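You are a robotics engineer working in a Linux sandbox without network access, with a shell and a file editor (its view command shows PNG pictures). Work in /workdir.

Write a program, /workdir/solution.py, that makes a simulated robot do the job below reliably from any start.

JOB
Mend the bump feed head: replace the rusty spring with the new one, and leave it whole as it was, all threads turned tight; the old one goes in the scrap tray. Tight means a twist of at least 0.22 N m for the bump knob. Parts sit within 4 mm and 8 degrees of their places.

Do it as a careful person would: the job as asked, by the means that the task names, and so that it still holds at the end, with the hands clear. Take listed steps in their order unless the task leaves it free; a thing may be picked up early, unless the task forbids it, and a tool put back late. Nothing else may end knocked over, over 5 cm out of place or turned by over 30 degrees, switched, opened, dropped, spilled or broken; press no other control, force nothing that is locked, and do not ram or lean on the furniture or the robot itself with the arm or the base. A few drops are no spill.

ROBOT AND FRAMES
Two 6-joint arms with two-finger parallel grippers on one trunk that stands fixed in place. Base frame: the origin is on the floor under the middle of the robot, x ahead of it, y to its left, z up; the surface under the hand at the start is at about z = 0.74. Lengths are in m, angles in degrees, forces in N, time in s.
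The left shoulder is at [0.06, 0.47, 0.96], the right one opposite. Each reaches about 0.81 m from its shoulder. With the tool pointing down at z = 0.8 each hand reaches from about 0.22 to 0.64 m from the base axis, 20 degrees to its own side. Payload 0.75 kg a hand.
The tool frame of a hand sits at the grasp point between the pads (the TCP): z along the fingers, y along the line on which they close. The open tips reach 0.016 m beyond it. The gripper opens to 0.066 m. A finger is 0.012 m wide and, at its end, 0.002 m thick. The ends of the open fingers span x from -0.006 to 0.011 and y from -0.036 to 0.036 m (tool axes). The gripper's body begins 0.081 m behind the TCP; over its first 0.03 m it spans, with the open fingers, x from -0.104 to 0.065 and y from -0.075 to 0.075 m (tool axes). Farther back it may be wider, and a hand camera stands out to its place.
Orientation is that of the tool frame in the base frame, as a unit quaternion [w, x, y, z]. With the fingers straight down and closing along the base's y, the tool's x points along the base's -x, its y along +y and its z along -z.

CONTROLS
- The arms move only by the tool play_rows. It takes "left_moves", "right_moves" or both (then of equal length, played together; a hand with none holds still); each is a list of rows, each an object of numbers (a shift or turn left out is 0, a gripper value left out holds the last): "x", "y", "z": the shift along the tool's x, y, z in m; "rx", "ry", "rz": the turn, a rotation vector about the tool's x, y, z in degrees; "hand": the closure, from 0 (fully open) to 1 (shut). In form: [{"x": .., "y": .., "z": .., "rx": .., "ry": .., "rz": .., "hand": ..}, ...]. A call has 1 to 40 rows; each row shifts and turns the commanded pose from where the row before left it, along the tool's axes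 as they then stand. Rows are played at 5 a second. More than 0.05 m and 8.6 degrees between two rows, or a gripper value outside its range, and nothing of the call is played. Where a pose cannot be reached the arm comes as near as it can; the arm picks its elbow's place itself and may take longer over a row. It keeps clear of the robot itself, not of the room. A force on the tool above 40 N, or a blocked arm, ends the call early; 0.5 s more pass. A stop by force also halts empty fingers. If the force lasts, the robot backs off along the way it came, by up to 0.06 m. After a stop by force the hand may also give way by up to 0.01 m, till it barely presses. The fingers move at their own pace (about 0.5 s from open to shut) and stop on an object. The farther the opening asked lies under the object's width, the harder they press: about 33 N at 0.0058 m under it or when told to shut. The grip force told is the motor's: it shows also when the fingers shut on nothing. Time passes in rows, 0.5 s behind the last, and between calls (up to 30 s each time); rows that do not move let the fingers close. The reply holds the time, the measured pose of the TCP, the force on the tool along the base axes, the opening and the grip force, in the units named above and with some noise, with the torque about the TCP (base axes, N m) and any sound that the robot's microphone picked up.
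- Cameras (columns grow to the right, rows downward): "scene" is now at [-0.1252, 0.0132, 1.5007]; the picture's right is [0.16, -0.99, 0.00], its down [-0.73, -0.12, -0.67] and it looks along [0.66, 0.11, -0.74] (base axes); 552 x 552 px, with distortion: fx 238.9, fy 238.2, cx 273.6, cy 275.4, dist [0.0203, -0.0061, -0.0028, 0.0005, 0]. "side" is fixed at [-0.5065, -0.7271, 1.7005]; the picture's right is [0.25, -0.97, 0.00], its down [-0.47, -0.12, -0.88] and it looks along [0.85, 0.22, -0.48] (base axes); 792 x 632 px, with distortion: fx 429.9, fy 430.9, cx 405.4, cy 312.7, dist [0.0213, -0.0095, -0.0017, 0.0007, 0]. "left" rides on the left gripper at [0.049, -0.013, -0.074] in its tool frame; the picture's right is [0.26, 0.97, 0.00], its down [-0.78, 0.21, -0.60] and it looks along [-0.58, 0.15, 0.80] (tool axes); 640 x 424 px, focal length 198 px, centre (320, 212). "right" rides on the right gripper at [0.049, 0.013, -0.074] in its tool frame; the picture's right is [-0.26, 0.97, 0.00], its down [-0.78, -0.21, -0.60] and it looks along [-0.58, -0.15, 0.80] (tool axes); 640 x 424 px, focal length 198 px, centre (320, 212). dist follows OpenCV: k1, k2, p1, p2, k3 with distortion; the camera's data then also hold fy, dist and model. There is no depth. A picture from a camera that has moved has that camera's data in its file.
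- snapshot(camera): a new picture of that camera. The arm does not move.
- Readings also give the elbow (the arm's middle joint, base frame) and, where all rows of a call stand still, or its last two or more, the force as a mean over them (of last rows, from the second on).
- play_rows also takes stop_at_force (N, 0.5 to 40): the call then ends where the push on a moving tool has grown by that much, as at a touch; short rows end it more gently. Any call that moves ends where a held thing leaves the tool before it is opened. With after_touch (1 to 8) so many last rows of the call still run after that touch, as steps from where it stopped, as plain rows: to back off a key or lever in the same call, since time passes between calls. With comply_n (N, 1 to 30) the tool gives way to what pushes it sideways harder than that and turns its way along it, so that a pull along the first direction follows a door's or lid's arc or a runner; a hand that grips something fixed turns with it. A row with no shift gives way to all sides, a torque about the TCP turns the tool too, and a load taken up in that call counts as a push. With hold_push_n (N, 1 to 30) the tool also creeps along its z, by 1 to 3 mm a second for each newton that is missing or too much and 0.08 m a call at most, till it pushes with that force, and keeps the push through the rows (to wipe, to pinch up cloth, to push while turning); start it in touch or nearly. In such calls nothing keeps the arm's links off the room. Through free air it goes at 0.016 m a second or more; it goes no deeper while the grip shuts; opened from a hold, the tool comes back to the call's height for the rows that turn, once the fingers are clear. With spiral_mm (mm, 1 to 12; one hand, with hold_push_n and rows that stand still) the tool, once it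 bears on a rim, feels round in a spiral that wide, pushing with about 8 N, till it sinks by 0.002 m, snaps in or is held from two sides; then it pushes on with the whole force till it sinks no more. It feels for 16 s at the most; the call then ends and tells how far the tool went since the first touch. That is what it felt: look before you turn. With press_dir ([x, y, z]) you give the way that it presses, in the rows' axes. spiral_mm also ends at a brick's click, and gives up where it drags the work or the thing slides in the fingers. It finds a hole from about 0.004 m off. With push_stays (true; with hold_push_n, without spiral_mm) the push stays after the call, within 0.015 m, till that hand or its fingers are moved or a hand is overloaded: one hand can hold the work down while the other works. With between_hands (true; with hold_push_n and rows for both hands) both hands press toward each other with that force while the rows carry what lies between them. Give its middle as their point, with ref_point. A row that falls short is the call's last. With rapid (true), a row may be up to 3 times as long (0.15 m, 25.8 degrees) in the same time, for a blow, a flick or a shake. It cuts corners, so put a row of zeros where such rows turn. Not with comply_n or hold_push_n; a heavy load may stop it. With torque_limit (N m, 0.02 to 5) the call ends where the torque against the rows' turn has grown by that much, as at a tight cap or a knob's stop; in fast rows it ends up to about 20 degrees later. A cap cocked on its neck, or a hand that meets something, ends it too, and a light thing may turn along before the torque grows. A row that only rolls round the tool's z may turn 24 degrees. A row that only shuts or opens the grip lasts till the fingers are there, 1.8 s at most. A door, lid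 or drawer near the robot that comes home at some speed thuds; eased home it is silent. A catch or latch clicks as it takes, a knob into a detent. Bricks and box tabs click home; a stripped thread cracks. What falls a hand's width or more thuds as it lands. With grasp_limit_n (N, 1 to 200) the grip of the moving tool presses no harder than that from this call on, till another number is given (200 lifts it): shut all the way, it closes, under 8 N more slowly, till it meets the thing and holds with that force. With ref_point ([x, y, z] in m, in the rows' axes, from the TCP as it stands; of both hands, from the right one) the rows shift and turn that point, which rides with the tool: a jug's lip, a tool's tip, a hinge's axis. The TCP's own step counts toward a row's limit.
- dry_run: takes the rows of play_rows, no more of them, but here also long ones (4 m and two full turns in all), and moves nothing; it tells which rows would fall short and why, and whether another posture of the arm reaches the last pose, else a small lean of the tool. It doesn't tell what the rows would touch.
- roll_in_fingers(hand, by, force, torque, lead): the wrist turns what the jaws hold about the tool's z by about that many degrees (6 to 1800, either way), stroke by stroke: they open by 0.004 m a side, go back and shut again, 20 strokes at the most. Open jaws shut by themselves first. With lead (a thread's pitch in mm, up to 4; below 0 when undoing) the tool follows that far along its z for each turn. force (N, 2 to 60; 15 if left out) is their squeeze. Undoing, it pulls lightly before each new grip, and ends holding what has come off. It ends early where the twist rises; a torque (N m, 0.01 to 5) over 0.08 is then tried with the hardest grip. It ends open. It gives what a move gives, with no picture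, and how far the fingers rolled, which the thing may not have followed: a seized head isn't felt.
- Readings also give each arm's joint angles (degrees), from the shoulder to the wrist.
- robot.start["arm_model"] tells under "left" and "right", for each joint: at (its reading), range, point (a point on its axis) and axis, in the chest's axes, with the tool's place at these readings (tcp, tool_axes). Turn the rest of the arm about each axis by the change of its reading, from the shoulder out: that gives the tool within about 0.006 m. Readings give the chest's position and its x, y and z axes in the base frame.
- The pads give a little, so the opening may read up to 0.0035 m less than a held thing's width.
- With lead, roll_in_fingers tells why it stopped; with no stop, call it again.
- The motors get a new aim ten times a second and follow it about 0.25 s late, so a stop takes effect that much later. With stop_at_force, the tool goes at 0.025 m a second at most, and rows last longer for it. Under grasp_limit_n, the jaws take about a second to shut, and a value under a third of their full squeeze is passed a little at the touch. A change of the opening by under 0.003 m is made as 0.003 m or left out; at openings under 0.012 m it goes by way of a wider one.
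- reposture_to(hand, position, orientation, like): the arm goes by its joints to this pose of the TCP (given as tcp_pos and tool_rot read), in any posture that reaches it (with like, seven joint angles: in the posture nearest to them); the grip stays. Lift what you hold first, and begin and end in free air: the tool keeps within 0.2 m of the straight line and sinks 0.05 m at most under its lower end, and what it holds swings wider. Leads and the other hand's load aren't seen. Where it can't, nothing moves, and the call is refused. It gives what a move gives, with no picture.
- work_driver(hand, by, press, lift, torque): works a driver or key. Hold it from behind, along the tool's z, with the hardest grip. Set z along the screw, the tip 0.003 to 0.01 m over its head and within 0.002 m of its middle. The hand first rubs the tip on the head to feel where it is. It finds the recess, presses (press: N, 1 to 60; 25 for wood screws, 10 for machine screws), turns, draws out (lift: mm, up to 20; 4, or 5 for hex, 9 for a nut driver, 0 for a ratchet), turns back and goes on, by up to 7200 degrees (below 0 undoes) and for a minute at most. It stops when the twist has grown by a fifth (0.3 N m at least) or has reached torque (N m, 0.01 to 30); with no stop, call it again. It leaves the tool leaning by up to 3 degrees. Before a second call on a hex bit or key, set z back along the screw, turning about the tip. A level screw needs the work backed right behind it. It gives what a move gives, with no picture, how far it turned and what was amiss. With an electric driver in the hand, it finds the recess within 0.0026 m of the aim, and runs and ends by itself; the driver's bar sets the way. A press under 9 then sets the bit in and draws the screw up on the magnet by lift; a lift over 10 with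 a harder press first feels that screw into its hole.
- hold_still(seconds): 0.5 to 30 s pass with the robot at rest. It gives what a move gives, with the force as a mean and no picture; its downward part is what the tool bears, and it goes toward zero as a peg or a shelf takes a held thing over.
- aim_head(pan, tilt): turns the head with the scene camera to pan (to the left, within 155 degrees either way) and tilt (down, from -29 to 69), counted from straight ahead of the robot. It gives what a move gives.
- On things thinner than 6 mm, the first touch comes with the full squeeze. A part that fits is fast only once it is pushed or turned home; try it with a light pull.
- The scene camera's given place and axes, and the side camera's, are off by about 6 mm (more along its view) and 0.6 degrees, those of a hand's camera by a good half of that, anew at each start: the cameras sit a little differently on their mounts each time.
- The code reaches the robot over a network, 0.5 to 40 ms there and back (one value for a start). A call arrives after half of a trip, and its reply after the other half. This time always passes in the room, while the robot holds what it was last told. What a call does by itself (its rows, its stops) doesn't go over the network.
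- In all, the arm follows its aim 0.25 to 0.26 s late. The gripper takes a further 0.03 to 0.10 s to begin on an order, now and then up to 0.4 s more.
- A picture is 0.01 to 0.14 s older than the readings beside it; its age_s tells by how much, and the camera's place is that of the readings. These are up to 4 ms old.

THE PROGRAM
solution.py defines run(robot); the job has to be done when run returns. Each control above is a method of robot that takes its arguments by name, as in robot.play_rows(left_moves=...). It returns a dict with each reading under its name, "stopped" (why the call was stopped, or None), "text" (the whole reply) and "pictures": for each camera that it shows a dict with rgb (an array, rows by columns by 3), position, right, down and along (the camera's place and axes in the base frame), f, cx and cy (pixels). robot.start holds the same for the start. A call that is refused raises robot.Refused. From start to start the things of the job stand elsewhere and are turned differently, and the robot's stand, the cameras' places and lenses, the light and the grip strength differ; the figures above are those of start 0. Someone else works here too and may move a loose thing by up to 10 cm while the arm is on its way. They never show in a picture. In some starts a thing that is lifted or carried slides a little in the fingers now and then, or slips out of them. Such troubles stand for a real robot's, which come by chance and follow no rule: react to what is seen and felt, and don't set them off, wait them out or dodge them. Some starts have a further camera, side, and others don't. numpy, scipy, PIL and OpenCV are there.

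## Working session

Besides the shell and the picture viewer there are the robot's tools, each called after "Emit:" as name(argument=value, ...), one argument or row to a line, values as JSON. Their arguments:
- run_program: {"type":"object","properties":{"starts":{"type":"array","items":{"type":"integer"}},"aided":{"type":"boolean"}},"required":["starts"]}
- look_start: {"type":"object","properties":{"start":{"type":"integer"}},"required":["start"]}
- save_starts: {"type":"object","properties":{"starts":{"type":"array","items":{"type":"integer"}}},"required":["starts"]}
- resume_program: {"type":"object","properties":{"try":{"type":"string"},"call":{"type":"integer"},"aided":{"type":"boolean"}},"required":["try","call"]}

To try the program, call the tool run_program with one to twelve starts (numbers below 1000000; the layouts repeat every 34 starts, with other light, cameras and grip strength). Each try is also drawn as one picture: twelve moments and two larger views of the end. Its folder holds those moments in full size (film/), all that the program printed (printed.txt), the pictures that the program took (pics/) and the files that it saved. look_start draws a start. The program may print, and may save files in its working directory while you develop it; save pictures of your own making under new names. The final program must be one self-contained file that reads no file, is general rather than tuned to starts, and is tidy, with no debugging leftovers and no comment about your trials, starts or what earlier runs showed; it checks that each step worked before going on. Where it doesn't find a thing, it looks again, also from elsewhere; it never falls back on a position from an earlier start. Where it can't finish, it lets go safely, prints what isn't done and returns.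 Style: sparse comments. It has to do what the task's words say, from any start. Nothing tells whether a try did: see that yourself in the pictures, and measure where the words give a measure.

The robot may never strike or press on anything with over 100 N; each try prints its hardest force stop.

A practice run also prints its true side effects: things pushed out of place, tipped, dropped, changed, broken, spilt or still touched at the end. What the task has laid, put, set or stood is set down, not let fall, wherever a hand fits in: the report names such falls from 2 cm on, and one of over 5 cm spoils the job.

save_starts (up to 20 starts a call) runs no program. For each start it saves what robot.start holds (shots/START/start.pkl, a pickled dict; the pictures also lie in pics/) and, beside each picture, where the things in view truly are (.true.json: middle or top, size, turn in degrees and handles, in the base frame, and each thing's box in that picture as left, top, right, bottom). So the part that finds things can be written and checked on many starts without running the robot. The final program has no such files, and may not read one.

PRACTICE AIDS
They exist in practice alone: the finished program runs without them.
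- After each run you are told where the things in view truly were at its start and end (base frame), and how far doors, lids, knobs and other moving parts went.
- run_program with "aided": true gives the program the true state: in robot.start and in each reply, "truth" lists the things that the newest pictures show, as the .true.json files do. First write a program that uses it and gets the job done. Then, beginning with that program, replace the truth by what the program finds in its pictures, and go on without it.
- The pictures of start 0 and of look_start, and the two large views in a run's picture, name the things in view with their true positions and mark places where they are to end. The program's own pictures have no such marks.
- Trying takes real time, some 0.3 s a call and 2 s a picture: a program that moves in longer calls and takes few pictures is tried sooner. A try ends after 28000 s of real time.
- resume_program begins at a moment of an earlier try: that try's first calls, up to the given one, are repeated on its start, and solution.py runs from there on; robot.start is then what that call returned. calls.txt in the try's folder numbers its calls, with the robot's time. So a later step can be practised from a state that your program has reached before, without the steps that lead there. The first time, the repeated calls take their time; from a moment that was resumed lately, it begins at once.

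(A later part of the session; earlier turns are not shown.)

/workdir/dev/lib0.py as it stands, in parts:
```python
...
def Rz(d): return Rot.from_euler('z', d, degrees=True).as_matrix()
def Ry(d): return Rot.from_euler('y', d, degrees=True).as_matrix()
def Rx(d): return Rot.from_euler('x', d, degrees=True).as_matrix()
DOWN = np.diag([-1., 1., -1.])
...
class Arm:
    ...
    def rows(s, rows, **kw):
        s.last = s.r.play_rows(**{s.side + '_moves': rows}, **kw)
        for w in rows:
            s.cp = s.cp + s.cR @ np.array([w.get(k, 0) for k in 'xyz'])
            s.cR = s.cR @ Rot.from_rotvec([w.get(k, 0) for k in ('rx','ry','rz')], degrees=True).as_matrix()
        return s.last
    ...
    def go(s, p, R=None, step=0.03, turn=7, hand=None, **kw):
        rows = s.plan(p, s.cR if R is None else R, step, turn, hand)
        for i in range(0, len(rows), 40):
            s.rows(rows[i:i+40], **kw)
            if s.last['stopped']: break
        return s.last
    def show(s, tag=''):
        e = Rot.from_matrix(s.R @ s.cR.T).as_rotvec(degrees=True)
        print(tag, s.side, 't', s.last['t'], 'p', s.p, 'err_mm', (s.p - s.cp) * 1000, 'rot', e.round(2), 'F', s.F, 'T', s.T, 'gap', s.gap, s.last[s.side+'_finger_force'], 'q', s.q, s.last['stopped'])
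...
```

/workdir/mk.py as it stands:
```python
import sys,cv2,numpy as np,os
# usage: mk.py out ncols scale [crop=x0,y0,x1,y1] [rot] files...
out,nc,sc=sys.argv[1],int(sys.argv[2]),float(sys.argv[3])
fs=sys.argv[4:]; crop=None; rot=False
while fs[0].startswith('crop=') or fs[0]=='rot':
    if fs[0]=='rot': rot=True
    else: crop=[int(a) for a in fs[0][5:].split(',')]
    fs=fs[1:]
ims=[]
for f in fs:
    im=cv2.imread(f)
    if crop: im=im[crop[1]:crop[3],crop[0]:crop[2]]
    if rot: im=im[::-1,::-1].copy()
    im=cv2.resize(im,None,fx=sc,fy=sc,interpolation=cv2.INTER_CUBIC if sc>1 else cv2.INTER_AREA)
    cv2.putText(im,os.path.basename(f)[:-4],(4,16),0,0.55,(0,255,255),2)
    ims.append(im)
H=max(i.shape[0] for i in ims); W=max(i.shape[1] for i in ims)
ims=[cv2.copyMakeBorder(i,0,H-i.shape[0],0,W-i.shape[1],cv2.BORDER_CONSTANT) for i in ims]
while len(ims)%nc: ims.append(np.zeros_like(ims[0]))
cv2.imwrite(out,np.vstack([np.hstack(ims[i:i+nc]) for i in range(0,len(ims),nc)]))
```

View /workdir/v/a.png

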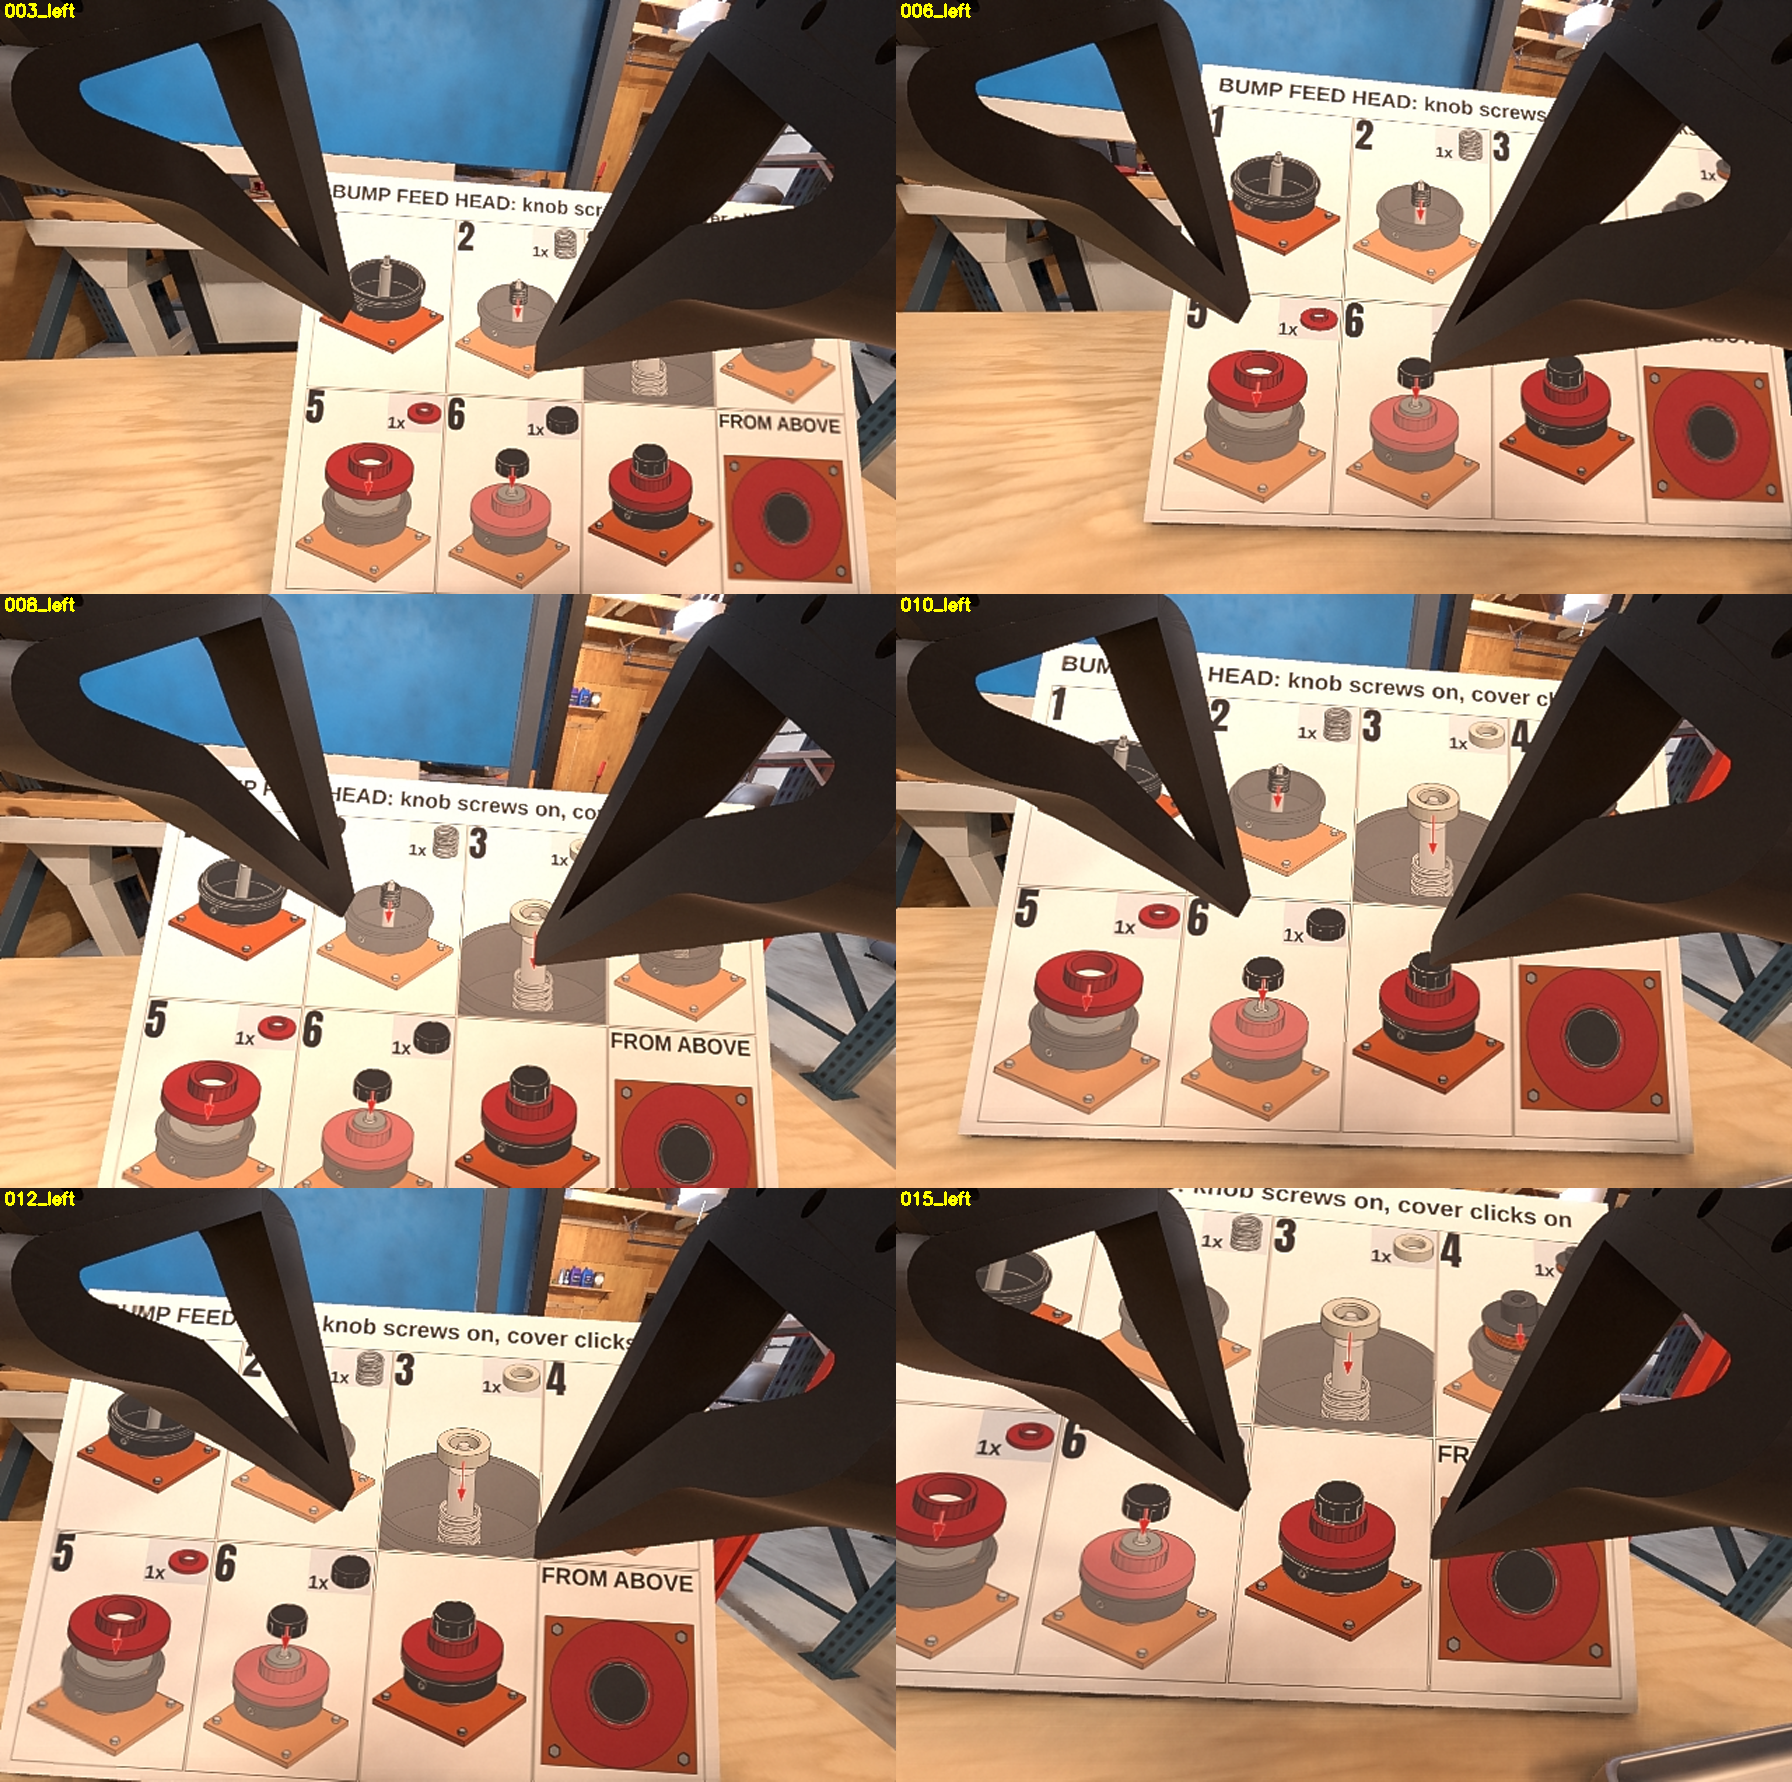

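View /workdir/v/b.png

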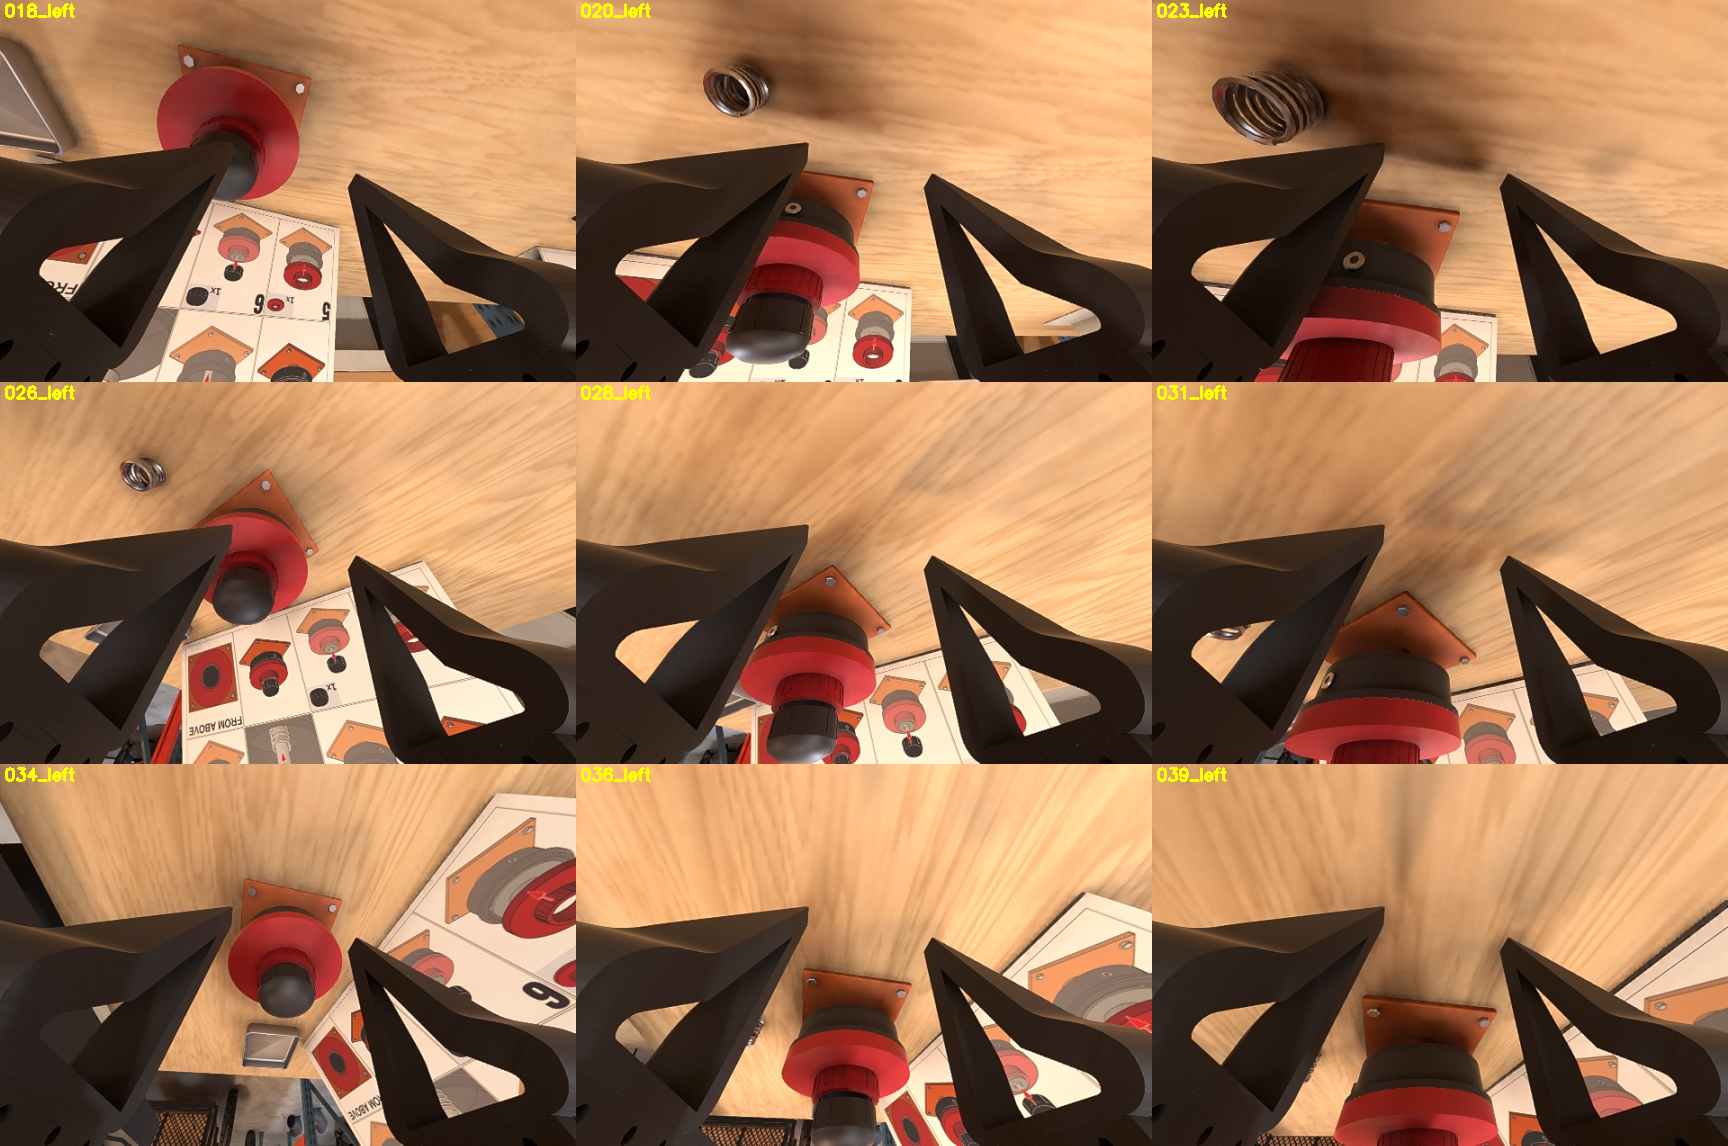

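```bash
cd /workdir
cat > dev/ex2.py <<'E'
def run(robot):
    L, Rr = Arm(robot, 'left'), Arm(robot, 'right')
    log=[]
    def rec(tag):
        log.append(dict(tag=tag,t=L.last['t'],cp=L.cp.copy(),cR=L.cR.copy(),p=L.p,R=L.R,q=L.q,F=L.F,T=L.T))
    Rr.go([0.25,-0.35,1.05], DOWN)
    R0=Rz(-45)@DOWN
    L.go([0.42,0.08,0.93], R0); rec('go'); L.show()
    print(robot.dry_run(left_moves=[{'z':0.01}])['text'])
    for i in range(3):
        L.rows([{}]); rec('wait'); L.show('wait')
    L.last=robot.hold_still(seconds=5); rec('hold'); L.show('hold'); print(L.last['text'])
    for ax in range(3):
        for sg,n in ((1,10),(-1,20),(1,10)):
            for i in range(n):
                d=np.zeros(3); d[ax]=sg*0.0015
                L.go(L.cp+d); rec('xyz'[ax]); L.show('xyz'[ax])
    for ax in range(3):
        for sg,n in ((1,5),(-1,10),(1,5)):
            for i in range(n):
                d=np.zeros(3); d[ax]=sg*0.4
                L.go(L.cp,L.cR@Rot.from_rotvec(d,degrees=True).as_matrix()); rec('r'+'xyz'[ax]); L.show('r'+'xyz'[ax])
    rng=np.random.default_rng(0)
    for i in range(40):
        L.go(np.array([0.40,0.12,0.94])+rng.uniform(-1,1,3)*[0.08,0.1,0.05], Rz(rng.uniform(-90,0))@Rx(rng.uniform(-5,5))@Ry(rng.uniform(-5,5))@DOWN); rec('rand')
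        L.rows([{}]*3); rec('rand2')
    pickle.dump((robot.start['arm_model'],log),open('log.pkl','wb'))
E
cat dev/lib0.py dev/ex2.py > solution.py
```

```text
(no output)
```

Emit:
run_program(
  starts=[0],
  aided=true,
)

```text
start 0: the program ran to its end; ended at 256 s after 267 calls; force stops 0; side effects: none; picture: runs/004_start0/film.png
truly, at the start (base frame, m): new spring middle [0.308, 0.045, 0.753], turned 14.0 degrees; head cover middle [0.42, 0.08, 0.812], turned -90.0 degrees; bump knob middle [0.42, 0.08, 0.841], turned -90.0 degrees; scrap tray top [0.44, -0.17, 0.744], turned -90.0 degrees; scrap tray middle [0.44, -0.17, 0.751], turned -90.0 degrees; leaflet middle [0.634, 0.032, 0.873], turned -99.0 degrees
truly, at the end (base frame, m): new spring middle [0.308, 0.045, 0.753], turned 14.0 degrees; head cover middle [0.42, 0.08, 0.812], turned -90.0 degrees; bump knob middle [0.42, 0.08, 0.841], turned -90.0 degrees; scrap tray top [0.44, -0.17, 0.744], turned -90.0 degrees; leaflet middle [0.634, 0.032, 0.873], turned -99.0 degrees; scrap tray middle [0.44, -0.17, 0.751], turned -90.0 degrees
 0.03 -0.07 -0.1 ] gap 0.066 0.0 q [47.4 38.6  0.  56.8  0.  85.2  0.5] None
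rz left t 132.1 p [0.4203 0.0779 0.9295] err_mm [ 0.3 -2.1 -0.5] rot [-0.04 -0.11 -0.51] F [ 2.2 -2.8  0.9] T [-0.02 -0.04 -0.13] gap 0.066 0.0 q [47.4 38.6  0.  56.8  0.  84.5  1.1] None
rz left t 132.8 p [0.4201 0.079  0.9295] err_mm [ 0.1 -1.  -0.5] rot [ 0.26  0.02 -0.14] F [-3.9  5.8 -1.2] T [-0.12 -0.01 -0.12] gap 0.066 0.1 q [47.4 38.6  0.  56.8 -0.2 84.9  1.8] None
rz left t 133.5 p [0.4198 0.0781 0.9294] err_mm [-0.2 -1.9 -0.6] rot [ 0.04  0.11 -0.65] F [ 2.2 -3.3  2. ] T [ 0.08  0.06 -0.05] gap 0.066 0.0 q [47.4 38.6  0.  56.8  0.1 84.7  1.8] None
rz left t 134.2 p [0.4203 0.0786 0.9293] err_mm [ 0.3 -1.4 -0.7] rot [ 0.15  0.06 -0.43] F [0.3 0.1 1.1] T [-0.01  0.05 -0.1 ] gap 0.066 0.1 q [47.4 38.6  0.  56.8 -0.1 84.7  2.4] None
rz left t 135.0 p [0.4192 0.0795 0.9293] err_mm [-0.8 -0.5 -0.7] rot [ 0.34  0.23 -0.21] F [-8.1  9.1 -2.6] T [-0.03 -0.07 -0.08] gap 0.066 0.0 q [47.4 38.6  0.  56.8 -0.1 85.1  2.9] None
rz left t 135.7 p [0.4201 0.0787 0.9295] err_mm [ 0.1 -1.3 -0.5] rot [ 0.15  0.06 -0.51] F [1.4 0.5 1.1] T [ 0.06  0.1  -0.11] gap 0.066 0.0 q [47.4 38.6  0.  56.8 -0.1 84.8  3.1] None
rz left t 136.5 p [0.4199 0.0789 0.9295] err_mm [-0.1 -1.1 -0.5] rot [ 0.3   0.13 -0.39] F [-1.8  0.6  1.3] T [ 0.03  0.05 -0.09] gap 0.066 0.0 q [47.4 38.6  0.  56.8 -0.1 84.9  3.6] None
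rz left t 137.2 p [0.4199 0.0788 0.9294] err_mm [-0.1 -1.2 -0.6] rot [ 0.26  0.02 -0.18] F [-2.   4.3 -0.6] T [-0.03 -0.05 -0.09] gap 0.066 0.0 q [47.4 38.6  0.  56.8 -0.1 84.9  4.1] None
rz left t 137.9 p [0.4205 0.0781 0.9292] err_mm [ 0.5 -1.9 -0.8] rot [-0.04 -0.11  0.22] F [ 1.8 -1.6  1.4] T [-0.03 -0.03  0.04] gap 0.066 0.1 q [47.4 38.6  0.  56.8 -0.1 84.5  4.1] None
rz left t 138.6 p [0.4203 0.0791 0.9291] err_mm [ 0.3 -0.9 -0.9] rot [0.26 0.02 0.37] F [-5.5  5.3 -1.5] T [-0.09  0.    0.14] gap 0.066 0.0 q [47.4 38.6  0.  56.8 -0.2 84.8  3.9] None
rz left t 139.3 p [0.4198 0.0782 0.929 ] err_mm [-0.2 -1.8 -1. ] rot [-0.06  0.15  0.26] F [ 1.9 -3.   0.8] T [0.12 0.01 0.09] gap 0.066 0.1 q [47.4 38.6  0.  56.8  0.1 84.7  3.5] None
rz left t 140.1 p [0.4202 0.0788 0.9288] err_mm [ 0.2 -1.2 -1.2] rot [0.15 0.06 0.44] F [-1.9  1.6 -0.3] T [-0.11 -0.02  0.12] gap 0.066 0.1 q [47.4 38.6  0.  56.8 -0.1 84.8  3.2] None
rz left t 140.9 p [0.4199 0.0793 0.9296] err_mm [-0.1 -0.7 -0.4] rot [0.34 0.23 0.44] F [-2.2  1.   0.7] T [0.09 0.06 0.13] gap 0.066 0.0 q [47.4 38.6  0.  56.7 -0.1 85.1  2.7] None
```

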